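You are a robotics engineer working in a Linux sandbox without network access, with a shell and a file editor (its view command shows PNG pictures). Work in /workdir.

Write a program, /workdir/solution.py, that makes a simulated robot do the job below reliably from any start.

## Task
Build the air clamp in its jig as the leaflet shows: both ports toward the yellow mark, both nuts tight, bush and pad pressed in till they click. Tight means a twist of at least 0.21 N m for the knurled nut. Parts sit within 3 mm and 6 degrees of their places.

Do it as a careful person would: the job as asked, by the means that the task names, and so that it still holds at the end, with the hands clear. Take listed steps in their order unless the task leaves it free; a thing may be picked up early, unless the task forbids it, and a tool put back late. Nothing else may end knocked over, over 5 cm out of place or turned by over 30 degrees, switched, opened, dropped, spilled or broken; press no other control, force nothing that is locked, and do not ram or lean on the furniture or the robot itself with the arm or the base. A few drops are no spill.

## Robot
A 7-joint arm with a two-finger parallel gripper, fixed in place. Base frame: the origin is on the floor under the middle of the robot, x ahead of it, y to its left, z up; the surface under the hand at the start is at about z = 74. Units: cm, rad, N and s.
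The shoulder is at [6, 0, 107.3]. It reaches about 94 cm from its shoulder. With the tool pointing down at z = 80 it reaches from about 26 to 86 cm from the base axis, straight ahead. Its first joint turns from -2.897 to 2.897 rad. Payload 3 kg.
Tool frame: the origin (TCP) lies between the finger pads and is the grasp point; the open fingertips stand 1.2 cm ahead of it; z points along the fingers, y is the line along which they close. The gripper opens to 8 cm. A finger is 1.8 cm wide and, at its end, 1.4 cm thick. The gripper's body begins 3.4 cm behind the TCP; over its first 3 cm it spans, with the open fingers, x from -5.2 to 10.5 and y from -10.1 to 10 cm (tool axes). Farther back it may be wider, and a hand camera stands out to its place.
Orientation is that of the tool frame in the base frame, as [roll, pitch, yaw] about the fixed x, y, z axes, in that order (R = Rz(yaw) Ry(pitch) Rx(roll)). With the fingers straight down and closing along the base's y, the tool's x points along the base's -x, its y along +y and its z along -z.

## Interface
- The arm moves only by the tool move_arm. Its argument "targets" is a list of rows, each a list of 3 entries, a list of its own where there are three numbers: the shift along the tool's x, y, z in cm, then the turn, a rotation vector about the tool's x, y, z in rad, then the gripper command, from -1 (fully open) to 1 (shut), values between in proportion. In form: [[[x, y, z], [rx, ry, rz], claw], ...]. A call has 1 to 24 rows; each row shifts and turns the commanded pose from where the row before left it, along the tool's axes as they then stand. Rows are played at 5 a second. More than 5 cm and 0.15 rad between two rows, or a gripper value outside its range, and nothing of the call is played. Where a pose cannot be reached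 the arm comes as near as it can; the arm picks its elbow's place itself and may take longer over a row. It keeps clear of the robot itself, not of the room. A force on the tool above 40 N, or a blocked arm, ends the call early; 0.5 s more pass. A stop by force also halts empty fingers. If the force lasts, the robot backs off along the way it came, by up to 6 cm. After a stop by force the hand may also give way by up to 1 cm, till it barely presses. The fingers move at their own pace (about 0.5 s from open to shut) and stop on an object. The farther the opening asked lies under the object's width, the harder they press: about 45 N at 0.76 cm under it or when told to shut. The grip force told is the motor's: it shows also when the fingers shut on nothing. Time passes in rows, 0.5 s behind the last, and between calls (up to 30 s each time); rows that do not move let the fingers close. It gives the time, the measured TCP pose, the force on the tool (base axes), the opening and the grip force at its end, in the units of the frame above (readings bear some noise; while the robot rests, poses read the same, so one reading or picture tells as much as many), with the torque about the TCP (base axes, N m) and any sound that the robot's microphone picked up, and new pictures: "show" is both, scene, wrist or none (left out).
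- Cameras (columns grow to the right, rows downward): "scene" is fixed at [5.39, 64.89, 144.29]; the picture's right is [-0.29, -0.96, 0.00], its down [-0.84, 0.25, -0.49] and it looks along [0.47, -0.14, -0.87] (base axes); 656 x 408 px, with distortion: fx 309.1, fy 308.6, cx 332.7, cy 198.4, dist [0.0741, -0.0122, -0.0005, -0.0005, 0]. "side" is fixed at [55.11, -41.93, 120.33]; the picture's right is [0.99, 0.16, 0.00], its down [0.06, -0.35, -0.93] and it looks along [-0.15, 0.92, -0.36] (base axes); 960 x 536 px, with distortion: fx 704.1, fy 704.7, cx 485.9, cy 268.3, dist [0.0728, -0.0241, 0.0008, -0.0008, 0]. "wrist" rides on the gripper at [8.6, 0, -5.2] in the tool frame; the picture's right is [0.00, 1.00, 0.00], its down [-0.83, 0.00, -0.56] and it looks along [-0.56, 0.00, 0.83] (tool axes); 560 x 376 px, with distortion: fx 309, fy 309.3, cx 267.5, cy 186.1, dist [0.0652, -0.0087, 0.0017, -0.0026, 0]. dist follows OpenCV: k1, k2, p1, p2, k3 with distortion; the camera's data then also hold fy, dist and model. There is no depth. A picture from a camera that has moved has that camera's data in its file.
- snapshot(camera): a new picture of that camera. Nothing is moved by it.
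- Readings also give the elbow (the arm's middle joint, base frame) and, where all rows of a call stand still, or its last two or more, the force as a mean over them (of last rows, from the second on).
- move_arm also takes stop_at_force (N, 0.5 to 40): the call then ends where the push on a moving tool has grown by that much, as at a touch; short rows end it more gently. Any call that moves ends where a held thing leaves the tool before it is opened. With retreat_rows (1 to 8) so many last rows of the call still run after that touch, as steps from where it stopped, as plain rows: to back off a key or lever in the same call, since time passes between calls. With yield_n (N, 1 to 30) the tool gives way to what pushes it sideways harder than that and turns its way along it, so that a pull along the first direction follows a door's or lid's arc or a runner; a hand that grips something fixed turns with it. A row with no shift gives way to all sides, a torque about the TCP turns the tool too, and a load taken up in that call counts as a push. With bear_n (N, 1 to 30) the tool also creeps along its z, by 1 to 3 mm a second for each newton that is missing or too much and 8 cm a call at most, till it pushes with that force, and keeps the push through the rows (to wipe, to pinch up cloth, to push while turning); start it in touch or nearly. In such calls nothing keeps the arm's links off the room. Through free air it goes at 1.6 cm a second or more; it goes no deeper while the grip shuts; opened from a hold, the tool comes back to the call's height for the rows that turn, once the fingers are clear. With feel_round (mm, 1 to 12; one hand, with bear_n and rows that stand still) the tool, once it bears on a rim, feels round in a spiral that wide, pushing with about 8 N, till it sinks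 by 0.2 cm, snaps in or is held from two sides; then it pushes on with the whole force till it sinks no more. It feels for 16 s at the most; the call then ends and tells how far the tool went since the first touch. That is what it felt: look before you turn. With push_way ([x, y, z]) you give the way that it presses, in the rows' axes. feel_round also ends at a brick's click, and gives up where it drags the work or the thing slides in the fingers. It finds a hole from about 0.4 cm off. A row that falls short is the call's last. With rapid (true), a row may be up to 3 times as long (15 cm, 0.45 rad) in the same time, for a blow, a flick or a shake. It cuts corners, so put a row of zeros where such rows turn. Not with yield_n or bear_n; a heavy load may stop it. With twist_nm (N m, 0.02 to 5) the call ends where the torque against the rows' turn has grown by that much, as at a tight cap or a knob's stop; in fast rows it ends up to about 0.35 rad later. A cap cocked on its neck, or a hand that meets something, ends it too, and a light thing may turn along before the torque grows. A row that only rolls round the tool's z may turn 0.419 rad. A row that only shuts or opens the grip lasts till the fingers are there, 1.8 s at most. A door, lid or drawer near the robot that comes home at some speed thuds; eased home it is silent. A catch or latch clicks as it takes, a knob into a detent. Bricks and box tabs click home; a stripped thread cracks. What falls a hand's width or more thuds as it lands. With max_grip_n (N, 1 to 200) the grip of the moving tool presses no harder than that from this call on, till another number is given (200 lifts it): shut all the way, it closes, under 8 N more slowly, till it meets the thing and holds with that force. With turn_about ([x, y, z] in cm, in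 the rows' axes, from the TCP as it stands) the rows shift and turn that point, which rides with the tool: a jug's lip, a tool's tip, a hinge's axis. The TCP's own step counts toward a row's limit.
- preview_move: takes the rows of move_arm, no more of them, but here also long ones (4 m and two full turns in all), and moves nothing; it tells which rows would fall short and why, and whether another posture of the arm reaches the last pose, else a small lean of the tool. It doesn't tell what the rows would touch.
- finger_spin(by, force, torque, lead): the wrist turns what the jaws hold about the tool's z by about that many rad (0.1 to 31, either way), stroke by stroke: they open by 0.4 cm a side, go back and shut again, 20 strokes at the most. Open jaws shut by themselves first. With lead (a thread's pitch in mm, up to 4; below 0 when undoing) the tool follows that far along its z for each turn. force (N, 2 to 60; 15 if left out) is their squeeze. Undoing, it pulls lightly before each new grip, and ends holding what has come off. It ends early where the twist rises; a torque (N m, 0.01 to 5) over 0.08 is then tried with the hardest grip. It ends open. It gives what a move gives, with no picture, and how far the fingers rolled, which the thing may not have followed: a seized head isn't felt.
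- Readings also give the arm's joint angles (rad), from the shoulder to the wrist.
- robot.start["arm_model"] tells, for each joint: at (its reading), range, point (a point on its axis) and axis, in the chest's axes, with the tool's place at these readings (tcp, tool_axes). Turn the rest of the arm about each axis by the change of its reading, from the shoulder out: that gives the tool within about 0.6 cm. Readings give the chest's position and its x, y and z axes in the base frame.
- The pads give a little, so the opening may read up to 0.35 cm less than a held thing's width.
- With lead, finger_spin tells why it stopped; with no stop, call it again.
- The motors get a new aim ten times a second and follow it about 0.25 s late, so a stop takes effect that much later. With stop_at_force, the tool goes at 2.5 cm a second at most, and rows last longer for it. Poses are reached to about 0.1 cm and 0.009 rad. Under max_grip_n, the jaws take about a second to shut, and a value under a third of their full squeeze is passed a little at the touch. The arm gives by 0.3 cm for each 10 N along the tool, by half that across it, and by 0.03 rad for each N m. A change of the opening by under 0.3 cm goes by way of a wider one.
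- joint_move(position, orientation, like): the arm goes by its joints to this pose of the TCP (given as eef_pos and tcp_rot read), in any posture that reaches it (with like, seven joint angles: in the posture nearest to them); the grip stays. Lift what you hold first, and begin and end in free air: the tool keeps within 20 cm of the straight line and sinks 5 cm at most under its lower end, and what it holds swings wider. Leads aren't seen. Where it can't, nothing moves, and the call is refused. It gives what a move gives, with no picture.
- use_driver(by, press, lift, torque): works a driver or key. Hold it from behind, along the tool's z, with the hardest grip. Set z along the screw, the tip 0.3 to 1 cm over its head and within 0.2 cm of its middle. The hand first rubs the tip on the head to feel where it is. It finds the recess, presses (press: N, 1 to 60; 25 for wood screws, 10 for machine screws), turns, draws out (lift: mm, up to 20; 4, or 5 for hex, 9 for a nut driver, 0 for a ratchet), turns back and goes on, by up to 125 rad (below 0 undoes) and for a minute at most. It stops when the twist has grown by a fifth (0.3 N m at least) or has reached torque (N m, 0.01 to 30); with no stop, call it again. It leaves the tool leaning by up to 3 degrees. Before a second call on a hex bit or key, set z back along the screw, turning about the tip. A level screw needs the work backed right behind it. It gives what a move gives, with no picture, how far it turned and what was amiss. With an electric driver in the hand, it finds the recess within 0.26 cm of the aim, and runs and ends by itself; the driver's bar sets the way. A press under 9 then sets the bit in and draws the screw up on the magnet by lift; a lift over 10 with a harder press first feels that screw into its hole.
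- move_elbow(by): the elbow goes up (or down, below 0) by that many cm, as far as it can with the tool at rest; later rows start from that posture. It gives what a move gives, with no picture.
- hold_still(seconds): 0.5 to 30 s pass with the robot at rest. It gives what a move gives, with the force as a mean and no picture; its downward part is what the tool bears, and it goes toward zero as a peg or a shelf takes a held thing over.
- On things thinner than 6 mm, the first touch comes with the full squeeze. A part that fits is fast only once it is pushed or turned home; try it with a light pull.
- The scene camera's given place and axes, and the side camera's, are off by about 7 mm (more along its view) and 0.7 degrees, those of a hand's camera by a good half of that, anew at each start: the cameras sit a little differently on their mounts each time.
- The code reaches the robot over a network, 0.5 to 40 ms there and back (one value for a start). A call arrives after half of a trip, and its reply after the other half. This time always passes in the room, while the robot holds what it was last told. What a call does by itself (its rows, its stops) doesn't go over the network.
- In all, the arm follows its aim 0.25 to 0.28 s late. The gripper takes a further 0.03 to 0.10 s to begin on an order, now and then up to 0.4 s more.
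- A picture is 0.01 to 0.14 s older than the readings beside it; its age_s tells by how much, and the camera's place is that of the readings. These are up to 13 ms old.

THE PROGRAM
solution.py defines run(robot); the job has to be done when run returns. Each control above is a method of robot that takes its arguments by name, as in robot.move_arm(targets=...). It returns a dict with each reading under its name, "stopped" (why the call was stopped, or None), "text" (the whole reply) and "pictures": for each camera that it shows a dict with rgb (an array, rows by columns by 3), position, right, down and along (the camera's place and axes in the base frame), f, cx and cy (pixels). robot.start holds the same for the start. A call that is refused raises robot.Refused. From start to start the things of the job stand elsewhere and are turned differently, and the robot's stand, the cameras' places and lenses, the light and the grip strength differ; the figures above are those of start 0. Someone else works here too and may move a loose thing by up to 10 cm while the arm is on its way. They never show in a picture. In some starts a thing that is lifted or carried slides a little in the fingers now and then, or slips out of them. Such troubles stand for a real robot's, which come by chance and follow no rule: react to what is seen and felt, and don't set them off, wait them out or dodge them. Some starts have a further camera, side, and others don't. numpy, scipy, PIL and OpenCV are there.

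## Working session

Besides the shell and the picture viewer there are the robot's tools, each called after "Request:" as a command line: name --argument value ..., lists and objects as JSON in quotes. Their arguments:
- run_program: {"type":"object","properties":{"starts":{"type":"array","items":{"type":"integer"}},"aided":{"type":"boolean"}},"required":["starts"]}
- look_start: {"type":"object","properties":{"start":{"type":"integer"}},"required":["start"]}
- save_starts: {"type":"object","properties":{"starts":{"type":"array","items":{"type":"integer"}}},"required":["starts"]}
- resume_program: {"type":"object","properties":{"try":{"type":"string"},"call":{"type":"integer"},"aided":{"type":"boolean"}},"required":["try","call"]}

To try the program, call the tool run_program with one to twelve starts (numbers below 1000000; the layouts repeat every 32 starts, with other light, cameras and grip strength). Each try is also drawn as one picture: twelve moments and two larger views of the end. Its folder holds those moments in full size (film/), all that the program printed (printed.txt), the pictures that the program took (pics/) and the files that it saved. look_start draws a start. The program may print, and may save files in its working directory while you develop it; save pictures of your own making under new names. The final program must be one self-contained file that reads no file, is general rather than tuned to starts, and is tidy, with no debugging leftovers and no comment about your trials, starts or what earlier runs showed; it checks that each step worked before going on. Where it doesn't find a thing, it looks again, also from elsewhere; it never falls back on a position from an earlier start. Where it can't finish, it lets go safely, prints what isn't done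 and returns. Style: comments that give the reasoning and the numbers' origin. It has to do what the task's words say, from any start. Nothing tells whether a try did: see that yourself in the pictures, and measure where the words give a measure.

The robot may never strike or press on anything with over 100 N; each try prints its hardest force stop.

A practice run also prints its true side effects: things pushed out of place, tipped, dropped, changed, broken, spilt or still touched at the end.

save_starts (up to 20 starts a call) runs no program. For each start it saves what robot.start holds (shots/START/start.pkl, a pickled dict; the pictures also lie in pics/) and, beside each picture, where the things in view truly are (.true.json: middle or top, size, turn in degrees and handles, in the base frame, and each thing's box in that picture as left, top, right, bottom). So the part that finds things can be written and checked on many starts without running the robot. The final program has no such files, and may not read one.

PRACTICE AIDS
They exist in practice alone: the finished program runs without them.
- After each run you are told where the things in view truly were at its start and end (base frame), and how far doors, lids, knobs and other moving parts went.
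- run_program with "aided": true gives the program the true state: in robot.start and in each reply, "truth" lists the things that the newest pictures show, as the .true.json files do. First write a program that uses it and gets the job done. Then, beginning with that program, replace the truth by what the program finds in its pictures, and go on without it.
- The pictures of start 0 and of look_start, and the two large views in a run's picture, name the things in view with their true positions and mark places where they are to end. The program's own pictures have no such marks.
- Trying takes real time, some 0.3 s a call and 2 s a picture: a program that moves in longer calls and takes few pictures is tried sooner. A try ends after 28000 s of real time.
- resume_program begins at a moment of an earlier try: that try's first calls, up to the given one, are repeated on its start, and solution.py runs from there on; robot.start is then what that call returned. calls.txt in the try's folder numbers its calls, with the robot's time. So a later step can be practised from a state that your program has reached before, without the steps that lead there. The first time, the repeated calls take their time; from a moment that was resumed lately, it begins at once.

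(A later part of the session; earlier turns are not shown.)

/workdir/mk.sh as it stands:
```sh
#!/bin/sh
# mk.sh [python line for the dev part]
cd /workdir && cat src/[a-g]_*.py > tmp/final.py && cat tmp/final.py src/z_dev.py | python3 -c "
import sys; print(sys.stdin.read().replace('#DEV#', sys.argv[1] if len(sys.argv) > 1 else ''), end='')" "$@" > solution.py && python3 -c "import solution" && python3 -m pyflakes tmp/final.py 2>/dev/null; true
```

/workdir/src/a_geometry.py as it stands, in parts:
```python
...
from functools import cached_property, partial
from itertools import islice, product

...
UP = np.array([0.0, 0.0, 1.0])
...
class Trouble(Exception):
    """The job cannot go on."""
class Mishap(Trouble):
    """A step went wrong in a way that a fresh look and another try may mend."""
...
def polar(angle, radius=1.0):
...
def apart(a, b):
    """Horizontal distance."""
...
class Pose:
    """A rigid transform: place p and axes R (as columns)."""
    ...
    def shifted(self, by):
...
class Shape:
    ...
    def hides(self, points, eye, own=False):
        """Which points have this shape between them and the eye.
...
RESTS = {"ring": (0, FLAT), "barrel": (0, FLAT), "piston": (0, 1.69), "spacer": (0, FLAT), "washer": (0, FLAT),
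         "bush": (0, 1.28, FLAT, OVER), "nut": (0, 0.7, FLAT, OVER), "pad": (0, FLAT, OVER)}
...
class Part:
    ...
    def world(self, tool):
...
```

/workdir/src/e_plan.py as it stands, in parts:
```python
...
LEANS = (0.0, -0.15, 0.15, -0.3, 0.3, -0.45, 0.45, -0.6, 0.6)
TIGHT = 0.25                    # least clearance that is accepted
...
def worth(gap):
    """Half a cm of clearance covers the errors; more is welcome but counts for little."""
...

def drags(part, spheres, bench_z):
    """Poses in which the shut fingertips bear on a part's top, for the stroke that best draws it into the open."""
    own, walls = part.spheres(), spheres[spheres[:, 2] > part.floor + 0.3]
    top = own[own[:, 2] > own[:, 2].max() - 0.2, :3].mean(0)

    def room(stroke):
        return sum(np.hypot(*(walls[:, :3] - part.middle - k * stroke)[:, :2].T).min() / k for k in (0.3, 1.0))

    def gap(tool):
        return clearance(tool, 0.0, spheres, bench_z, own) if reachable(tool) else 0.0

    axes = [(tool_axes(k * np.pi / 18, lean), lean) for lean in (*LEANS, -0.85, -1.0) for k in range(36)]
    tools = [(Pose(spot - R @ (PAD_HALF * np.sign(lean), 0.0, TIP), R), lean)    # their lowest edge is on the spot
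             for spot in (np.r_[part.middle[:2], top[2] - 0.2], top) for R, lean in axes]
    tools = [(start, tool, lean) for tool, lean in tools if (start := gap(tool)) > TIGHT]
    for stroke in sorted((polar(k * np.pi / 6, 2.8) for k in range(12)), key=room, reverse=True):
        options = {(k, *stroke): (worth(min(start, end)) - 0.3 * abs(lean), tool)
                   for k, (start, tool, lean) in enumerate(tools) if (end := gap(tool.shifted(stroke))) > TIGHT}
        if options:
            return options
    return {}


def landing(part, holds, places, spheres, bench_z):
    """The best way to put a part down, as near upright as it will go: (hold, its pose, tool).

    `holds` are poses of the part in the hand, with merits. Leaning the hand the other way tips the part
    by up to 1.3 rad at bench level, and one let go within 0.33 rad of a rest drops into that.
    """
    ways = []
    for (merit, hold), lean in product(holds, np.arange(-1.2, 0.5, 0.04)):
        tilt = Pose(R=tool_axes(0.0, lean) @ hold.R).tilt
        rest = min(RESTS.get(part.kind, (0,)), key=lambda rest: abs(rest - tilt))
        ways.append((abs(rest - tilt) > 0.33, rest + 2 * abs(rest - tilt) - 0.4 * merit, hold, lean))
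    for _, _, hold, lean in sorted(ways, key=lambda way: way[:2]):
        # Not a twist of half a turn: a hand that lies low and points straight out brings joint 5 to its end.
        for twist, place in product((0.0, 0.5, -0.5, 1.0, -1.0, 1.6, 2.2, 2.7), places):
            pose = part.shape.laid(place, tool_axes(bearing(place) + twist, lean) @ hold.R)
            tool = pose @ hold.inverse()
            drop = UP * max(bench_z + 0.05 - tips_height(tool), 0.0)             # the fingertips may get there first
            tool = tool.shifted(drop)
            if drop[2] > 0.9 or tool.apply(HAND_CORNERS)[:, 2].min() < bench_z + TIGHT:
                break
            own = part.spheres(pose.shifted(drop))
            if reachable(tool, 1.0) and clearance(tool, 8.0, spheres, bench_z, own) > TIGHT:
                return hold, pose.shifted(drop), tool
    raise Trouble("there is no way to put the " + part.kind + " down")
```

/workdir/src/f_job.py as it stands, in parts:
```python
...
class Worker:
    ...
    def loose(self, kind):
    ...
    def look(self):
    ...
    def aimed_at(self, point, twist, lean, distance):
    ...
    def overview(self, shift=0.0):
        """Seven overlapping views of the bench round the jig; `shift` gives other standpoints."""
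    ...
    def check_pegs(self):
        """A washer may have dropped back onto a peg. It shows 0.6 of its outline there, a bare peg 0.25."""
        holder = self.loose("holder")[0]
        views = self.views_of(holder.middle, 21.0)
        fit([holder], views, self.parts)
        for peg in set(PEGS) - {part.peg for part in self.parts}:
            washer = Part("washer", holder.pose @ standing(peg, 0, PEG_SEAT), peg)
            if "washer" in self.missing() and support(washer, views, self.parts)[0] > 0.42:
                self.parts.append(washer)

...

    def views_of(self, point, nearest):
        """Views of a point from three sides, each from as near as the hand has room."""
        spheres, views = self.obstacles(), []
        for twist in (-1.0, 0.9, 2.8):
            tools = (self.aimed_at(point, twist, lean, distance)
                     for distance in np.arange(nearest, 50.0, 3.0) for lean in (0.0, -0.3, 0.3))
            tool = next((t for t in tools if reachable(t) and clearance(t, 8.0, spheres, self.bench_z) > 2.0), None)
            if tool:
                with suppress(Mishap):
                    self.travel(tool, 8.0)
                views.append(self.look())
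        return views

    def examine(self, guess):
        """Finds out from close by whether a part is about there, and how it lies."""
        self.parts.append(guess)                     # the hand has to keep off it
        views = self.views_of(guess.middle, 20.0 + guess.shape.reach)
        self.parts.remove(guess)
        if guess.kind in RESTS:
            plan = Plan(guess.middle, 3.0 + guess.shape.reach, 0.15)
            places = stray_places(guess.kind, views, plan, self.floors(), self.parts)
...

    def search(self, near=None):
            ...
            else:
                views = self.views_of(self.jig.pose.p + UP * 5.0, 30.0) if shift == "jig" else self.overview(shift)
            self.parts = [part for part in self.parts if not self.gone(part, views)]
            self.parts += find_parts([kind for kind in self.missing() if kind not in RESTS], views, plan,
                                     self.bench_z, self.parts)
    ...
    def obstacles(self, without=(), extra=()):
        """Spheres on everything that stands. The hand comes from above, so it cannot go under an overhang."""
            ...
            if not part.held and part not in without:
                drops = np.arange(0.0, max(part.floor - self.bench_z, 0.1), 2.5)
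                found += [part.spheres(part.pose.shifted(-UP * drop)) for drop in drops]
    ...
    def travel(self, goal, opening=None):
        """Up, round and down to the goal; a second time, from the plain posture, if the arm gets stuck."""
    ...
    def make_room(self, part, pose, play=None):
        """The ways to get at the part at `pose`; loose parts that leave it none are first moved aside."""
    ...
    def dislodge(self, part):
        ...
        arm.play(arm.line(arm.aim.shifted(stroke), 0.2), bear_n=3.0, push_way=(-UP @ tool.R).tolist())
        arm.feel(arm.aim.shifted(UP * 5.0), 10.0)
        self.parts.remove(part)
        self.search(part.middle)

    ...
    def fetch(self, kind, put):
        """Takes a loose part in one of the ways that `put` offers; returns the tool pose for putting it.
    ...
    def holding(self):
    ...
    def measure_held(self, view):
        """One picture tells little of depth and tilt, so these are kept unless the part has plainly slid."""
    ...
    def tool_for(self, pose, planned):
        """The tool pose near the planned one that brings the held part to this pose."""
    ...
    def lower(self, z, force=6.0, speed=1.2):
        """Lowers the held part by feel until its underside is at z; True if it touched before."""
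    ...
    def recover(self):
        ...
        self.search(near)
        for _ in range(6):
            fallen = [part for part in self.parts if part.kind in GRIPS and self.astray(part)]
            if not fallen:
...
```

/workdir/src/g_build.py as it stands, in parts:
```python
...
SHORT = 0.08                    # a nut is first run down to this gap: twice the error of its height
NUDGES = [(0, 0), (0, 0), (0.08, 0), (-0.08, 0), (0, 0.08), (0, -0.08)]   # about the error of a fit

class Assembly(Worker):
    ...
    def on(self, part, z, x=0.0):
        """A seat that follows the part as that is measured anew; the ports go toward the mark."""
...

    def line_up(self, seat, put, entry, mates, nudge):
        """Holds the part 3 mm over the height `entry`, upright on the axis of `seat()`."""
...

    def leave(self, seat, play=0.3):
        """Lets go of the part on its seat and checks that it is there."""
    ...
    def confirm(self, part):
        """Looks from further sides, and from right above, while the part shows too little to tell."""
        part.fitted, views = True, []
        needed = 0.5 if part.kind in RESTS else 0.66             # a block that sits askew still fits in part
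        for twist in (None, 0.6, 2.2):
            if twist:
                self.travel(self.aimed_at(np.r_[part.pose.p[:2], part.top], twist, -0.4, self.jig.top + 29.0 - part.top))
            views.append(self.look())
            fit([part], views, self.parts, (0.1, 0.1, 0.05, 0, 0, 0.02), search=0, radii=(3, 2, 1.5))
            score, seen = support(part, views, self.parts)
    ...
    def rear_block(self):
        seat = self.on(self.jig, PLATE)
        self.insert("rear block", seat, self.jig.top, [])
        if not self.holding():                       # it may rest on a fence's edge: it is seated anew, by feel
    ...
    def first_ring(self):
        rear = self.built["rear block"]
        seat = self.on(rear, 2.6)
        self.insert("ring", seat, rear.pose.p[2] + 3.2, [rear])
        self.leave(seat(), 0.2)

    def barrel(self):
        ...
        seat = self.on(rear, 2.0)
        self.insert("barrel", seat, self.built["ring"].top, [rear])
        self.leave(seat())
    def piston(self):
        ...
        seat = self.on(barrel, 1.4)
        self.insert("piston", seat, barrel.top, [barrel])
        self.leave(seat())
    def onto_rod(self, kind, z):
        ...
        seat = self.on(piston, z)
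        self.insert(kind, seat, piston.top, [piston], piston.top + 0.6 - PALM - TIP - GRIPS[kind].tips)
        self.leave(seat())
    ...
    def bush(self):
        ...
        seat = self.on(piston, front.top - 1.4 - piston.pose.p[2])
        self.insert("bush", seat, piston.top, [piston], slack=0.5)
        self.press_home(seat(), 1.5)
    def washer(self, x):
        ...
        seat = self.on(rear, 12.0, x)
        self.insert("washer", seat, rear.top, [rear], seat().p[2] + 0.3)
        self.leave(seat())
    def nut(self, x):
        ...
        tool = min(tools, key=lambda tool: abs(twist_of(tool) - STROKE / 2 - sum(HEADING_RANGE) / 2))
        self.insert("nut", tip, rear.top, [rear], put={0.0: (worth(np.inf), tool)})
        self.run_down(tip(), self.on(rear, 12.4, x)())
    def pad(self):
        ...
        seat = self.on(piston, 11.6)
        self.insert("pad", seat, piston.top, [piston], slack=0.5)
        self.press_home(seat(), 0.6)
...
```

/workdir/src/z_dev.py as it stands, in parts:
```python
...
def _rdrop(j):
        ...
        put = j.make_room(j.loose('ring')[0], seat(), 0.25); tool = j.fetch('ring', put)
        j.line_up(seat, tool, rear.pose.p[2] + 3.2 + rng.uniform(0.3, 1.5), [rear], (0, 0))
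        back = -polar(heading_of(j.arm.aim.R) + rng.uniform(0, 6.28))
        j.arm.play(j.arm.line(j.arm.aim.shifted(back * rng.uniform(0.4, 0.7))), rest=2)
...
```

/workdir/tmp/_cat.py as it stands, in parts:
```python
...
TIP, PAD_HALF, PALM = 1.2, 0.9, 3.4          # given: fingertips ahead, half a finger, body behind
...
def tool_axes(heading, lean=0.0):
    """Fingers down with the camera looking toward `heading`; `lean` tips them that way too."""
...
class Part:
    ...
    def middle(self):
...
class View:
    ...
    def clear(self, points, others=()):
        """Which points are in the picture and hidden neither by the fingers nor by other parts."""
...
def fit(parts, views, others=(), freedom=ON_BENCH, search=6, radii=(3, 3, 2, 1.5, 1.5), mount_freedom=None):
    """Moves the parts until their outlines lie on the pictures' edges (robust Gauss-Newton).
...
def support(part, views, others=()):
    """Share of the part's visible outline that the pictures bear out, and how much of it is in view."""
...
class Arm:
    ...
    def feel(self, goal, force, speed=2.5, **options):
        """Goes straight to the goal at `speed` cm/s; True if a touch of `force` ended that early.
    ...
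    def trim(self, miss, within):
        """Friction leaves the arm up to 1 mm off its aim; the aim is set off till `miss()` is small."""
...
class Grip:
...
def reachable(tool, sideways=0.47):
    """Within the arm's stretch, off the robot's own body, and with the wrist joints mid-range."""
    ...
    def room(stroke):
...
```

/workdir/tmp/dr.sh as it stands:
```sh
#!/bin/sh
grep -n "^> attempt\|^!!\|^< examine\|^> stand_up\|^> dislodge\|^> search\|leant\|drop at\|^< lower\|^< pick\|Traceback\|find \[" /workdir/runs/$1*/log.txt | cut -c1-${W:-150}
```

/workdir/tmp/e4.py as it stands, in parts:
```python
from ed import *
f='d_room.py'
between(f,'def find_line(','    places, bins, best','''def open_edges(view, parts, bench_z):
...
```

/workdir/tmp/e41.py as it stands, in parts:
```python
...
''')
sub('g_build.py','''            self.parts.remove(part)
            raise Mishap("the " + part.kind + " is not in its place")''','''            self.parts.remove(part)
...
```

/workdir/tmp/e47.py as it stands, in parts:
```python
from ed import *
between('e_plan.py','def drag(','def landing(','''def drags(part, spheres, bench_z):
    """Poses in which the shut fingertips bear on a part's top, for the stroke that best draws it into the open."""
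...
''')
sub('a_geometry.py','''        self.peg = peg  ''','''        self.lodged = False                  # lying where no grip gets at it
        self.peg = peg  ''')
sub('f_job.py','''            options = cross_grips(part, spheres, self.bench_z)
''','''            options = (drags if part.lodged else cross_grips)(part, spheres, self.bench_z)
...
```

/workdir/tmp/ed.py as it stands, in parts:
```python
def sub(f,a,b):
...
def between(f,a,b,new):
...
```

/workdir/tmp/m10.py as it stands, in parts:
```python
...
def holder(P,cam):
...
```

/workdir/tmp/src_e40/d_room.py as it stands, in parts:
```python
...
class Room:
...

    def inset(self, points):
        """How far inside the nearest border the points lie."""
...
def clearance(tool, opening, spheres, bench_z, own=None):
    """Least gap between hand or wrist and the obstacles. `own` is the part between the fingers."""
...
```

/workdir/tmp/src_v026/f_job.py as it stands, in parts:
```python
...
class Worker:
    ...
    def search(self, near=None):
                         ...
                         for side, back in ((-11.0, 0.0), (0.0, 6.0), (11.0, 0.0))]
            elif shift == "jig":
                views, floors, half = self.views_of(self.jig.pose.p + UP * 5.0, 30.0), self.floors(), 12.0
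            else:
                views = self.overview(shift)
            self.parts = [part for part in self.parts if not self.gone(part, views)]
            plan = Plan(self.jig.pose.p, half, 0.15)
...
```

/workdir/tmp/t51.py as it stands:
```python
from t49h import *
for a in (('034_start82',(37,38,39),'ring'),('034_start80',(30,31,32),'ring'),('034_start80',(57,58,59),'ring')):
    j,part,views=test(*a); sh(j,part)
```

```bash
cd /workdir; cp -r src tmp/src_e47; cat tmp/ed.py; cat > tmp/e48.py <<'E'
from ed import *
between('f_job.py','    def views_of(self, point, nearest):','    def examine(self, guess):','''    def views_of(self, point, nearest, twists=(-1.0, 0.9, 2.8), leans=(0.0, -0.3, 0.3)):
        """Views of a point from about these sides, each from as near as the hand has room and a free sight."""
        spheres = self.obstacles()

        def suits(tool):
            return (reachable(tool) and clearance(tool, 8.0, spheres, self.bench_z) > 2.0
                    and not self.room.hides(point, (tool @ self.arm.mount.pose).p))

        for twist in twists:
            tools = (self.aimed_at(point, twist + off, lean, distance)
                     for distance, off, lean in product(np.arange(nearest, 50.0, 3.0), (0.0, 0.6, -0.6), leans))
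            for tool in islice(filter(suits, tools), 1):
                with suppress(Mishap):
                    self.travel(tool, 8.0)
                yield self.look()

''')
sub('f_job.py','views = self.views_of(holder.middle, 21.0)','views = list(self.views_of(holder.middle, 21.0))')
sub('f_job.py','views = self.views_of(guess.middle, 20.0 + guess.shape.reach)','views = list(self.views_of(guess.middle, 20.0 + guess.shape.reach))')
sub('f_job.py','''            else:
                views = self.views_of(self.jig.pose.p + UP * 5.0, 30.0) if shift == "jig" else self.overview(shift)
''','''            elif shift == "jig":
                views = list(self.views_of(self.jig.pose.p + UP * 5.0, 30.0))
            else:
                views = self.overview(shift)
''')
sub('f_job.py','max(part.floor - self.bench_z, 0.1), 2.5)','max(part.floor - self.bench_z, 0.1), 1.3)')
sub('d_room.py','''    def inset(self, points):''','''    def hides(self, point, eye):
        """Whether leaflet or cabinet stand in the line of sight; their spheres lie 1.5 apart."""
        sight = np.linspace(point, eye, 40)[5:, None]
        return np.linalg.norm(sight - self.spheres[:, :3], axis=2).min(initial=99.0) < 1.5

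    def inset(self, points):''')
between('g_build.py','    def line_up(self, seat, put, entry, mates, nudge):','    def leave(self, seat, play=0.3):','''    def line_up(self, seat, put, height, mate, views, nudge):
        """Brings the held part upright onto the axis of `seat()`, and measures it and its mate there."""
        arm = self.arm

        def place():
            return Pose([*(seat().p + nudge)[:2], height], seat().R)

        if not views:
            self.travel(self.tool_for(place(), put))
        elif arm.feel(self.tool_for(place(), put), 6.0, look=True) and self.height() > height + 0.3:
            raise Mishap("the " + self.held.kind + " touched something above its place")
        views.append(self.look())
        self.measure_held(views[-1])
        if mate is not self.jig:
            fit([mate], views, self.parts, (0.1, 0.1, 0, 0, 0, 0.01), search=0, radii=(3, 2, 1.5))
            score, seen = support(mate, views, self.parts)
            if seen > 0.35 and score < 0.35:
                raise Trouble("the " + mate.kind + " is no longer in its place")
        if len(views) > 1:
            arm.trim(lambda: (place().p - self.held.world(arm.tool).p) * (1, 1, 0), 0.055)

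    def insert(self, kind, seat, entries, mate, end=None, slack=0.25, put=None):
        """Fetches a part and lowers it onto its seat, or to the height `end` if it is to slide the rest.

        It is lined up 3 cm over the first of the heights `entries`, where it has to go into or onto
        something, and 3 mm over each. Where it catches, it is lifted that far and tried a little aside.
        """
        goal = seat().p[2] if end is None else end
        put = put or self.make_room(self.loose(kind)[0], Pose([*seat().p[:2], goal], seat().R), 0.25)
        tool = self.fetch(kind, put)
        heights, views = [entries[0] + 3.0] + [entry + 0.3 for entry in entries], []
        ahead = heights
        self.arm.sounds.clear()
        for tries, nudge in enumerate(NUDGES):
            try:
                for height in ahead:
                    self.line_up(seat, tool, height, mate, views, nudge)
                self.lower(goal - 0.4 * (end is None), 6.0 + min(tries, 3))
            except Mishap:
                if self.holding() or apart(self.held.world(self.arm.tool).p, seat().p) > 0.5:
                    raise
            # What slips out right over its place may have dropped in; the check that follows will tell.
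            if self.height() < goal + slack or not self.holding():
                return
            ahead = [min((height for height in heights if height > self.height()), default=heights[0])]
            self.arm.feel(self.arm.aim.shifted(UP * (ahead[0] + 0.3 - self.height())), 15.0)
        raise Mishap("the " + kind + " does not go in")

''')
sub('g_build.py','''        part.fitted, views = True, []
        needed = 0.5 if part.kind in RESTS else 0.66             # a block that sits askew still fits in part
        for twist in (None, 0.6, 2.2):
            if twist:
                self.travel(self.aimed_at(np.r_[part.pose.p[:2], part.top], twist, -0.4, self.jig.top + 29.0 - part.top))
            views.append(self.look())
''','''        part.fitted, views = True, []
        needed = 0.5 if part.kind in RESTS else 0.66             # a block that sits askew still fits in part
        further = self.views_of(np.r_[part.pose.p[:2], part.top], self.jig.top + 29.0 - part.top, (0.6, 2.2), (-0.4,))
        for view in chain([self.look()], further):
            views.append(view)
''')
sub('a_geometry.py','from itertools import islice, product','from itertools import chain, islice, product')
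sub('g_build.py','NUDGES = [(0, 0), (0, 0), (0.08, 0), (-0.08, 0), (0, 0.08), (0, -0.08)]   # about the error of a fit',
 'NUDGES = [polar(2.4 * k, 0.05 * max(k - 1, 0) ** 0.5) for k in range(10)]     # a spiral as wide as a fit may be off')
sub('g_build.py','self.insert("rear block", seat, self.jig.top, [])','self.insert("rear block", seat, [self.jig.top], self.jig)')
sub('g_build.py','seat, rear.pose.p[2] + 3.2, [rear])','seat, [rear.pose.p[2] + 3.2], rear)')
sub('g_build.py','seat, self.built["ring"].top, [rear])','seat, [self.built["ring"].top], rear)')
sub('g_build.py','seat, barrel.top, [barrel])','seat, [barrel.top], barrel)')
sub('g_build.py','seat, piston.top, [piston], piston.top','seat, [piston.top], piston, piston.top')
sub('g_build.py','''        rear = self.built["rear block"]
        seat = self.on(rear, 9.4)
        self.insert("front block", seat, self.built["piston"].top, [rear])
''','''        """It meets the piston rod first, and the tie rods once its 5.5 mm boss is past their tips."""
        rear = self.built["rear block"]
        seat = self.on(rear, 9.4)
        self.insert("front block", seat, [self.built["piston"].top, rear.top - 0.55], rear)
''')
sub('g_build.py','self.insert("bush", seat, piston.top, [piston], slack=0.5)','self.insert("bush", seat, [piston.top], piston, slack=0.5)')
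sub('g_build.py','seat, rear.top, [rear], seat()','seat, [rear.top], rear, seat()')
sub('g_build.py','tip, rear.top, [rear], put','tip, [rear.top], rear, put')
sub('g_build.py','self.insert("pad", seat, piston.top, [piston], slack=0.5)','self.insert("pad", seat, [piston.top], piston, slack=0.5)')
E
cd tmp && python3 e48.py && cd .. && ./mk.sh
```

```text
def sub(f,a,b):
    f='/workdir/src/'+f; s=open(f).read(); assert s.count(a)==1,(f,a,s.count(a)); open(f,'w').write(s.replace(a,b))
def between(f,a,b,new):
    f='/workdir/src/'+f; s=open(f).read(); assert s.count(a)==1,(f,a,s.count(a)); i=s.index(a); j=s.index(b,i) if b else len(s); open(f,'w').write(s[:i]+new+s[j:])
```

```bash
cd /workdir; cat > tmp/e49.py <<'E'
from ed import *
between('e_plan.py','def drags(part, spheres, bench_z):','def landing(','''def drags(part, spheres, bench_z):
    """Poses in which the shut fingertips bear on a part's top, for the stroke that best draws it into the open."""
    own, walls = part.spheres(), spheres[spheres[:, 2] > part.middle[2]]
    spots = [part.middle + polar(k * np.pi / 3, 0.7 * part.shape.high[0] * (k > 0)) for k in range(7)]
    spots = [np.r_[spot[:2], own[np.hypot(*(own[:, :2] - spot[:2]).T) < 0.6 * part.shape.reach, 2].max(initial=0.0)]
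             for spot in spots]

    def room(stroke):
        """The narrowest place on its way counts most."""
        gaps = [(np.hypot(*(walls[:, :3] - part.middle - k * stroke)[:, :2].T) - walls[:, 3]).min() for k in (0.2, 0.5, 1.0)]
        return min(gaps) + 0.2 * gaps[-1]

    def gap(tool):
        return clearance(tool, 0.0, spheres, bench_z, own) if reachable(tool) else 0.0

    axes = [(tool_axes(k * np.pi / 18, lean), lean) for lean in (*LEANS, -0.85, -1.0) for k in range(36)]
    tools = [(Pose(spot - R @ (PAD_HALF * np.sign(lean), 0.0, TIP), R), lean)    # their lowest edge is on the spot
             for spot in spots for R, lean in axes]
    tools = [(start, tool, lean) for tool, lean in tools if (start := gap(tool)) > TIGHT]
    for stroke in sorted((polar(k * np.pi / 6, 2.8) for k in range(12)), key=room, reverse=True):
        options = {(k, *stroke): (worth(min(start, end)) - 0.5 * abs(lean), tool)
                   for k, (start, tool, lean) in enumerate(tools) if (end := gap(tool.shifted(stroke))) > TIGHT}
        if options:
            return options
    return {}


''')
sub('f_job.py','''        arm.feel(arm.aim.shifted(UP * 5.0), 10.0)
        self.parts.remove(part)
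''','''        if arm.stuck:
            self.barred.append(tool)
        arm.feel(arm.aim.shifted(UP * 5.0), 10.0)
        self.parts.remove(part)
''')
sub('z_dev.py','''        j.line_up(seat, tool, rear.pose.p[2] + 3.2 + rng.uniform(0.3, 1.5), [rear], (0, 0))
''','''        vs = []
        for h in (6.2, 3.5 + rng.uniform(0.3, 1.5)): j.line_up(seat, tool, rear.pose.p[2] + h, rear, vs, 0.0)
''')
E
cd tmp && python3 e49.py && cd .. && ./mk.sh; cd tmp; python3 t51.py; python3 t49.py
```

```text
034_start82 (37, 38, 39) places [[55.2, 29.5, 77.0], [55.6, 29.2, 75.0]] -> middle [55.04 29.69 77.82] tilt 0.25 floor 77.06 sup 0.91/0.98 options 0 best [] 7.5s
   part [ 2.41 -0.09  3.81] tips [ 1.72 -0.24  5.25] stroke [-0.73 -2.7   0.  ] lean 0.85 fingers [ 0.07  0.75 -0.66] 6.5
034_start80 (30, 31, 32) places [[51.9, 40.2, 77.0], [51.6, 40.3, 75.0]] -> middle [51.92 40.37 77.79] tilt 0.24 floor 77.05 sup 0.91/0.96 options 0 best [] 6.9s
   part [-2.35  0.26  3.8 ] tips [-1.54  0.26  5.05] stroke [0.73 2.7  0.  ] lean 0.60 fingers [ 0.05 -0.56 -0.83] 6.1
034_start80 (57, 58, 59) places [[50.7, 40.1, 77.0], [50.6, 39.9, 75.0]] -> middle [50.34 39.84 77.66] tilt 0.20 floor 76.98 sup 0.89/0.89 options 0 best [] 7.2s
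   part [-3.09 -1.23  3.66] tips [-2.51 -1.57  4.66] stroke [ 0.72 -2.71  0.  ] lean 0.60 fingers [ 0.24  0.51 -0.83] 6.4
031_start75 (29, 30, 31) places [[28.4, 56.5, 77.0], [28.3, 56.7, 75.0]] -> middle [28.49 56.82 78.39] tilt 0.33 floor 77.53 sup 0.92/0.95 options 0 best [] 6.4s
   part [-0.56  0.31  4.36] tips [-0.77  0.59  5.31] stroke [0.72 2.7  0.  ] lean 0.60 fingers [ 0.05 -0.56 -0.83] 5.3
031_start77 (92, 93, 94) places [[43.6, 46.2, 87.0], [47.6, 49.6, 75.0]] -> middle [43.1  45.82 87.2 ] tilt 0.00 floor 87.00 sup 0.87/0.80 options 14 best [(np.float64(0.11), (22, -0.88)), (np.float64(0.24), (14, 0.0))] 4.4s
   part [-2.43 -2.12 13.2 ] tips [-2.23 -2.9  13.4 ] stroke [-0.73 -2.7   0.  ] lean 0.00 fingers [ 0.  0. -1.] 14.0
032_start75 (27, 28, 29) places [[23.4, 55.2, 74.0], [23.7, 55.3, 75.0]] -> middle [23.51 55.32 75.87] tilt 0.33 floor 75.01 sup 0.87/1.00 options 0 best [] 7.3s
   part [-3.01 -4.27  1.84] tips [-2.96 -4.45  2.49] stroke [-0.72 -2.71  0.  ] lean 0.30 fingers [-0.08  0.29 -0.96] 5.9
032_start34 (27, 28, 29) places [[55.3, 44.0, 77.0], [55.6, 44.0, 75.0]] -> middle [55.42 44.14 77.73] tilt 0.22 floor 77.01 sup 0.92/0.94 options 0 best [] 6.7s
   part [-2.54  0.41  3.75] tips [-1.57  0.62  5.23] stroke [ 0.72 -2.7   0.  ] lean 1.00 fingers [-0.07  0.84 -0.54] 5.5
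028_start52 (44, 45, 46) places [[74.1, 36.2, 74.0], [74.9, 33.6, 76.6]] -> middle [73.97 36.03 75.14] tilt 1.57 floor 73.99 sup 0.90/1.00 options 0 best [] 2.4s
   part [21.3  12.78  1.15] tips [20.53 12.99  2.27] stroke [-2.7   0.73  0.  ] lean 0.00 fingers [ 0.  0. -1.] 5.3
024_start58 (22, 23, 24) places [[51.9, 56.1, 74.0], [50.9, 55.4, 74.8]] -> middle [51.45 55.74 74.87] tilt 0.67 floor 74.00 sup 0.88/0.98 options 1 best [(np.float64(-1.35), (35, 0.0))] landing tilt 0.21 hold [ 0.  -0.   1.2] 5.6s
   part [-8.52 10.8   0.86] tips [-8.03 12.25  1.56] stroke [1.98 1.98 0.  ] lean 0.15 fingers [-0.01  0.15 -0.99] 5.9
033_start44 (44, 45, 46) places [[56.2, 44.1, 77.0], [56.2, 44.2, 75.0]] -> middle [56.21 44.38 77.73] tilt 0.24 floor 76.99 sup 0.94/0.96 options 0 best [] 6.5s
   part [-2.13  1.11  3.74] tips [-1.46  1.05  4.85] stroke [-1.98  1.98  0.  ] lean 0.45 fingers [-0.04 -0.43 -0.9 ] 5.5
033_start49 (40, 41, 42) places [[41.2, 45.1, 77.0], [41.5, 45.5, 75.0]] -> middle [41.54 45.36 77.36] tilt 0.00 floor 76.96 sup 0.94/0.76 options 0 best [] 3.7s
   part [-3.22  1.46  3.38] tips [-2.27  1.42  4.17] stroke [-0.73  2.7   0.  ] lean 0.45 fingers [ 0.11 -0.42 -0.9 ] 5.8
```

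```bash
cd /workdir; ./mk.sh 'Assembly.steps = lambda self: [("room", self.clear_site), ("rear", self.rear_block), ("ring", partial(_rplace, self, [((2.35 if int(self.robot.start["eef_pos"][0] * 100) % 2 else -2.35), 0.1, 3.6)]))]'
```

```text
(no output)
```

Request:
run_program --starts '[82,80,75,44]'

```text
start 82: the program ran to its end; ended at 386 s after 135 calls; force stops 0; side effects: none; picture: runs/035_start82/film.png
truly, at the start (base frame, cm): rear end block middle [39.7, 54.6, 80.6], turned -101.0 degrees; buffer ring middle [40.1, 16.7, 74.4], turned 138.0 degrees; cylinder barrel middle [54.6, 12.2, 78.0], turned 35.0 degrees; piston rod middle [36.5, 41.3, 80.3], turned 172.0 degrees; stroke spacer middle [34.5, 31.3, 75.0], turned -26.0 degrees; buffer ring middle [74.0, 8.6, 74.4], turned -72.0 degrees; front end block middle [70.0, 19.8, 75.3], turned 69.0 degrees; flat washer middle [60.8, 42.2, 76.0], turned -37.0 degrees; flat washer middle [64.4, 39.6, 76.0], turned -37.0 degrees; rod bush middle [41.3, 28.7, 75.1], turned 119.0 degrees; pressure pad middle [44.7, 19.2, 75.0], turned -112.0 degrees; knurled nut middle [57.9, 47.9, 74.9], turned -126.0 degrees; knurled nut middle [82.5, 14.7, 74.9], turned 138.0 degrees
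truly, at the end (base frame, cm): rear end block middle [52.8, 30.8, 81.6], turned -45.0 degrees; buffer ring middle [40.1, 16.7, 74.4], turned 138.0 degrees; cylinder barrel middle [54.6, 12.2, 78.0], turned 35.0 degrees; piston rod middle [36.5, 41.3, 80.3], turned 172.0 degrees; stroke spacer middle [34.5, 31.3, 75.0], turned -26.0 degrees; buffer ring middle [56.2, 37.9, 74.4], turned 148.0 degrees; front end block middle [70.0, 19.8, 75.3], turned 69.0 degrees; flat washer middle [60.8, 42.2, 76.0], turned -37.0 degrees; flat washer middle [64.4, 39.6, 76.0], turned -37.0 degrees; rod bush middle [41.3, 28.7, 75.1], turned 119.0 degrees; pressure pad middle [44.7, 19.2, 75.0], turned -112.0 degrees; knurled nut middle [57.9, 47.9, 74.9], turned -126.0 degrees; knurled nut middle [82.5, 14.7, 74.9], turned 138.0 degrees; washer holder middle [62.6, 40.9, 75.2], turned -37.0 degrees; leaflet middle [78.2, 51.6, 87.3], turned -44.0 degrees
ring: dropped on purpose.

start 80: the program ran to its end; ended at 555 s after 196 calls; force stops 0; side effects: none; picture: runs/035_start80/film.png
truly, at the start (base frame, cm): rear end block middle [35.4, 64.3, 80.6], turned -69.0 degrees; buffer ring middle [53.3, 58.6, 74.4], turned -64.0 degrees; cylinder barrel middle [24.5, 52.3, 78.0], turned -63.0 degrees; piston rod middle [44.1, 54.0, 80.3], turned -62.0 degrees; stroke spacer middle [38.2, 34.2, 75.0], turned 10.0 degrees; buffer ring middle [33.9, 46.7, 74.4], turned -126.0 degrees; front end block middle [58.1, 20.1, 75.3], turned 45.0 degrees; flat washer middle [56.9, 49.1, 76.0], turned -49.0 degrees; flat washer middle [59.8, 45.8, 76.0], turned -49.0 degrees; rod bush middle [41.2, 45.2, 75.1], turned -33.0 degrees; pressure pad middle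 [50.3, 51.0, 75.0], turned -109.0 degrees; knurled nut middle [61.1, 8.3, 74.9], turned -143.0 degrees; knurled nut middle [41.2, 26.8, 74.9], turned 78.0 degrees; washer holder middle [58.4, 47.5, 75.2], turned -49.0 degrees
truly, at the end (base frame, cm): rear end block middle [52.9, 37.9, 81.6], turned -45.0 degrees; buffer ring middle [53.3, 58.6, 74.4], turned -64.0 degrees; cylinder barrel middle [24.5, 52.3, 78.0], turned -63.0 degrees; piston rod middle [44.1, 54.0, 80.3], turned -62.0 degrees; stroke spacer middle [38.2, 34.2, 75.0], turned 10.0 degrees; buffer ring middle [46.9, 21.4, 74.4], turned -12.0 degrees; front end block middle [58.1, 20.1, 75.3], turned 45.0 degrees; flat washer middle [56.9, 49.1, 76.0], turned -49.0 degrees; flat washer middle [59.8, 45.8, 76.0], turned -49.0 degrees; rod bush middle [41.2, 45.2, 75.1], turned -33.0 degrees; pressure pad middle [50.3, 51.0, 75.0], turned -109.0 degrees; knurled nut middle [61.1, 8.3, 74.9], turned -143.0 degrees; knurled nut middle [41.2, 26.8, 74.9], turned 78.0 degrees; washer holder middle [58.4, 47.5, 75.2], turned -49.0 degrees
ring: dropped on purpose.

start 75: the program ran to its end; ended at 321 s after 109 calls; force stops 0; side effects: none; picture: runs/035_start75/film.png
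truly, at the start (base frame, cm): rear end block middle [27.4, 76.3, 80.6], turned 136.0 degrees; buffer ring middle [2.8, 59.8, 74.4], turned 61.0 degrees; cylinder barrel middle [4.4, 79.4, 78.0], turned 128.0 degrees; piston rod middle [12.1, 42.6, 80.3], turned 42.0 degrees; stroke spacer middle [10.6, 54.7, 75.0], turned -133.0 degrees; buffer ring middle [43.9, 51.8, 74.4], turned 40.0 degrees; front end block middle [62.5, 47.7, 75.3], turned 130.0 degrees; flat washer middle [36.9, 61.5, 76.0], turned -31.0 degrees; flat washer middle [40.7, 59.2, 76.0], turned -31.0 degrees; rod bush middle [16.9, 70.0, 75.1], turned -132.0 degrees; pressure pad middle [21.1, 48.7, 75.0], turned -30.0 degrees; knurled nut middle [26.0, 33.4, 74.9], turned 108.0 degrees; knurled nut middle [22.6, 41.4, 74.9], turned -58.0 degrees
truly, at the end (base frame, cm): rear end block middle [28.0, 55.6, 81.6], turned -45.0 degrees; buffer ring middle [32.6, 63.9, 74.4], turned -100.0 degrees; cylinder barrel middle [4.4, 79.4, 78.0], turned 128.0 degrees; piston rod middle [12.1, 42.6, 80.3], turned 42.0 degrees; stroke spacer middle [10.6, 54.7, 75.0], turned -133.0 degrees; buffer ring middle [43.9, 51.8, 74.4], turned 40.0 degrees; front end block middle [62.5, 47.7, 75.3], turned 130.0 degrees; flat washer middle [36.9, 61.5, 76.0], turned -31.0 degrees; flat washer middle [40.7, 59.2, 76.0], turned -31.0 degrees; rod bush middle [16.9, 70.0, 75.1], turned -132.0 degrees; pressure pad middle [21.1, 48.7, 75.0], turned -30.0 degrees; knurled nut middle [26.0, 33.4, 74.9], turned 108.0 degrees; knurled nut middle [22.6, 41.4, 74.9], turned -58.0 degrees; leaflet middle [48.7, 78.4, 87.3], turned -44.0 degrees; washer holder middle [38.8, 60.3, 75.2], turned -31.0 degrees
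ring: dropped on purpose.

start 44: the program ran to its end; ended at 680 s after 240 calls; force stops 0; side effects: none; picture: runs/035_start44/film.png
truly, at the start (base frame, cm): rear end block middle [29.2, 43.0, 80.6], turned 90.0 degrees; buffer ring middle [45.2, 66.1, 74.4], turned -59.0 degrees; cylinder barrel middle [40.9, 47.1, 78.0], turned 150.0 degrees; piston rod middle [49.0, 30.2, 80.3], turned -173.0 degrees; stroke spacer middle [51.2, 51.2, 75.0], turned 84.0 degrees; buffer ring middle [44.4, 53.5, 74.4], turned 8.0 degrees; front end block middle [74.2, 28.8, 75.3], turned -130.0 degrees; flat washer middle [57.9, 55.9, 76.0], turned -5.0 degrees; flat washer middle [62.2, 55.5, 76.0], turned -5.0 degrees; rod bush middle [60.9, 26.7, 75.1], turned 85.0 degrees; pressure pad middle [51.7, 23.9, 75.0], turned 86.0 degrees; knurled nut middle [46.1, 42.6, 74.9], turned -20.0 degrees; knurled nut middle [66.1, 32.8, 74.9], turned -8.0 degrees
truly, at the end (base frame, cm): rear end block middle [56.3, 41.5, 81.6], turned -45.0 degrees; buffer ring middle [43.3, 33.4, 74.4], turned 145.0 degrees; cylinder barrel middle [32.9, 46.9, 78.0], turned 150.0 degrees; piston rod middle [32.5, 56.0, 80.3], turned -147.0 degrees; stroke spacer middle [66.2, 15.2, 75.0], turned 7.0 degrees; buffer ring middle [44.4, 53.5, 74.4], turned 8.0 degrees; front end block middle [74.2, 28.8, 75.3], turned -130.0 degrees; flat washer middle [57.9, 55.9, 76.0], turned -5.0 degrees; flat washer middle [62.2, 55.5, 76.0], turned -5.0 degrees; rod bush middle [60.9, 26.7, 75.1], turned 85.0 degrees; pressure pad middle [51.7, 23.9, 75.0], turned 86.0 degrees; knurled nut middle [46.1, 42.6, 74.9], turned -20.0 degrees; knurled nut middle [66.1, 32.8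, 74.9], turned -8.0 degrees; washer holder middle [60.1, 55.7, 75.2], turned -5.0 degrees
ring: dropped on purpose.
Stopped: a fallen part does not stay upright. Not done: ring.
```

```bash
cd /workdir; for s in 82 80 75 44; do echo "=== $s"; W=170 tmp/dr.sh 035_start$s | grep -v "find \[\] \|^[0-9]*:< pick\|search\|find \[" | tail -n +3; done
```

```text
=== 82
56:< lower held (0.03 0.05 75.02 | yaw -0.1 tilt 0.1 -0.1) True
62:> attempt ring @35
81:   drop at (-2.37 0.14 80.87 | yaw -59.8 tilt -0.0 -0.2)
104:< examine ('ring', '(-2.33 0.32 77.40 | yaw 109.7 tilt -13.1 3.2)', 'tilt 0.24 az 2.11') v29
106:> stand_up ring 
107:> dislodge ring 
136:< examine ('ring', '(-2.65 0.95 77.35 | yaw 118.5 tilt -10.4 6.8)', 'tilt 0.22 az 1.78') v35
138:> stand_up ring 
139:> dislodge ring 
170:< examine ('ring', '(-2.84 1.13 77.34 | yaw 44.9 tilt -7.3 10.1)', 'tilt 0.22 az 1.41') v41
172:> stand_up ring 
173:> dislodge ring 
203:< examine ('ring', '(-2.56 6.56 74.01 | yaw 44.5 tilt 0.0 0.0)', 'tilt 0.00 az 0.00') v47
=== 80
55:< lower held (-0.01 0.07 74.99 | yaw 0.1 tilt -0.1 0.3) True
65:> attempt ring @37
85:   drop at (-2.39 0.13 80.84 | yaw -10.1 tilt -0.2 0.1)
108:< examine ('ring', '(-2.41 0.05 77.43 | yaw -149.4 tilt -13.4 0.4)', 'tilt 0.24 az 2.33') v28
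110:> stand_up ring 
111:> dislodge ring 
150:< examine ('ring', '(-2.41 -0.32 77.37 | yaw -140.5 tilt -13.1 -3.5)', 'tilt 0.24 az 2.62') v34
152:> stand_up ring 
153:> dislodge ring 
192:< examine ('ring', '(-2.70 -1.03 77.30 | yaw 45.4 tilt -11.3 -3.6)', 'tilt 0.21 az 2.66') v40
194:> stand_up ring 
195:> dislodge ring 
223:< examine ('ring', '(-3.00 -3.48 75.99 | yaw -110.8 tilt -1.3 -38.6)', 'tilt 0.74 az -2.39') v46
225:> stand_up ring 
226:> dislodge ring 
254:< examine ('ring', '(-2.58 -5.16 74.99 | yaw 44.9 tilt 0.0 0.0)', 'tilt 0.00 az 0.00') v52
256:> stand_up ring 
282:< lower held (7.44 -16.70 73.98 | yaw -147.3 tilt -0.2 -0.1) True
296:< examine ('ring', '(7.48 -16.75 73.99 | yaw 45.2 tilt 0.0 0.0)', 'tilt 0.00 az 0.00') v59
=== 75
54:< lower held (-0.05 0.01 75.01 | yaw 0.1 tilt 0.2 -0.2) True
60:> attempt ring @31
81:   drop at (-2.42 0.18 81.23 | yaw -109.8 tilt 0.1 0.1)
104:< examine ('ring', '(-2.42 0.19 77.38 | yaw -149.0 tilt -14.7 3.4)', 'tilt 0.27 az 2.13') v27
106:> stand_up ring 
107:> dislodge ring 
137:< examine ('ring', '(-2.76 0.93 77.32 | yaw -164.6 tilt -10.0 6.9)', 'tilt 0.21 az 1.75') v33
139:> stand_up ring 
140:> dislodge ring 
170:< examine ('ring', '(-2.63 8.19 74.02 | yaw 44.7 tilt 0.0 0.0)', 'tilt 0.00 az 0.00') v39
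=== 44
49:> attempt rear @28
81:< lower held (-0.01 -0.00 75.01 | yaw -0.3 tilt 0.0 -0.1) True
87:> attempt ring @44
107:   drop at (-2.30 0.03 80.57 | yaw 40.1 tilt 0.1 -0.0)
132:< examine ('ring', '(-2.43 0.02 77.48 | yaw -35.0 tilt -13.8 0.7)', 'tilt 0.24 az 2.30') v31
134:> stand_up ring 
135:> dislodge ring 
159:< lower held (-27.11 -7.41 74.00 | yaw 69.6 tilt -0.0 -0.1) True
193:< examine ('ring', '(-2.43 -0.33 77.44 | yaw -148.3 tilt -13.9 -1.3)', 'tilt 0.25 az 2.45') v41
195:> stand_up ring 
196:> dislodge ring 
226:< examine ('ring', '(-2.43 -0.30 77.49 | yaw -125.3 tilt -13.6 -2.8)', 'tilt 0.24 az 2.56') v47
228:> stand_up ring 
229:> dislodge ring 
257:< examine ('ring', '(-2.53 -0.88 77.41 | yaw -142.3 tilt -12.2 -5.3)', 'tilt 0.23 az 2.76') v53
259:> stand_up ring 
260:> dislodge ring 
288:< examine ('ring', '(-2.81 -3.50 76.07 | yaw -92.1 tilt -1.3 -38.6)', 'tilt 0.74 az -2.39') v59
290:> stand_up ring 
291:> dislodge ring 
319:< examine ('ring', '(-2.52 -5.46 75.00 | yaw 45.1 tilt 0.0 0.0)', 'tilt 0.00 az 0.00') v65
321:> stand_up ring 
345:< lower held (-20.47 -13.47 74.00 | yaw 45.7 tilt 0.0 0.1) True
376:< lower held (-3.49 -15.80 74.02 | yaw -132.9 tilt 0.1 0.2) True
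390:< examine ('ring', '(-3.52 -15.82 74.00 | yaw -91.9 tilt 0.0 0.0)', 'tilt 0.00 az 0.00') v76
391:!! recover a fallen part does not stay upright
392:!! attempt a fallen part does not stay upright
```

```bash
cd /workdir; cat > tmp/e50.py <<'E'
from ed import *
sub('f_job.py','''        for _ in range(6):
            fallen =''','''        for _ in range(12):                          # a wedged ring comes out by only 5 mm or so at a time
            fallen =''')
E
cd tmp && python3 e50.py && cd .. && ./mk.sh; cat tmp/chk.sh
```

```text
#!/bin/sh
for d in /workdir/runs/$1*/; do echo == $(basename $d) $(tail -1 $d/log.txt)
grep -n "leant\|hardest\|pop\|thud\|crack\|^!! \(pick\|line_up\|lower\|let_go\|set_down\|press\|run_down\|tighten\|confirm\|search\|wrench\)\|Traceback\|joint_move\|out of reach, [^:]*: row [0-9]* (" $d/log.txt | sed 's/F\[[^]]*\]//; s/aim\[.*//; s/  */ /g' | cut -c1-${W:-150} | head -${N:-12}
echo sounds $(grep -o "heard: [a-z, ]*" $d/log.txt | sed 's/heard: //; s/ aim//' | tr '\n' ' ')
python3 - $d <<'P'
import sys,re
L=open(sys.argv[1]+'/log.txt').read().split('\n'); out=[]; mz=None
for l in L:
    if l.startswith('> wrench'): tq=l.split()[-1]
    m=re.search(r'twist_nm.* Mz(-?[\d.]+)',l)
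    if m: mz=m.group(1)
    if l.startswith('< wrench'): out.append('%s:%s(%s)'%(tq[1:],l.split()[-1],mz))
print('wrench',' '.join(out))
P
done
```

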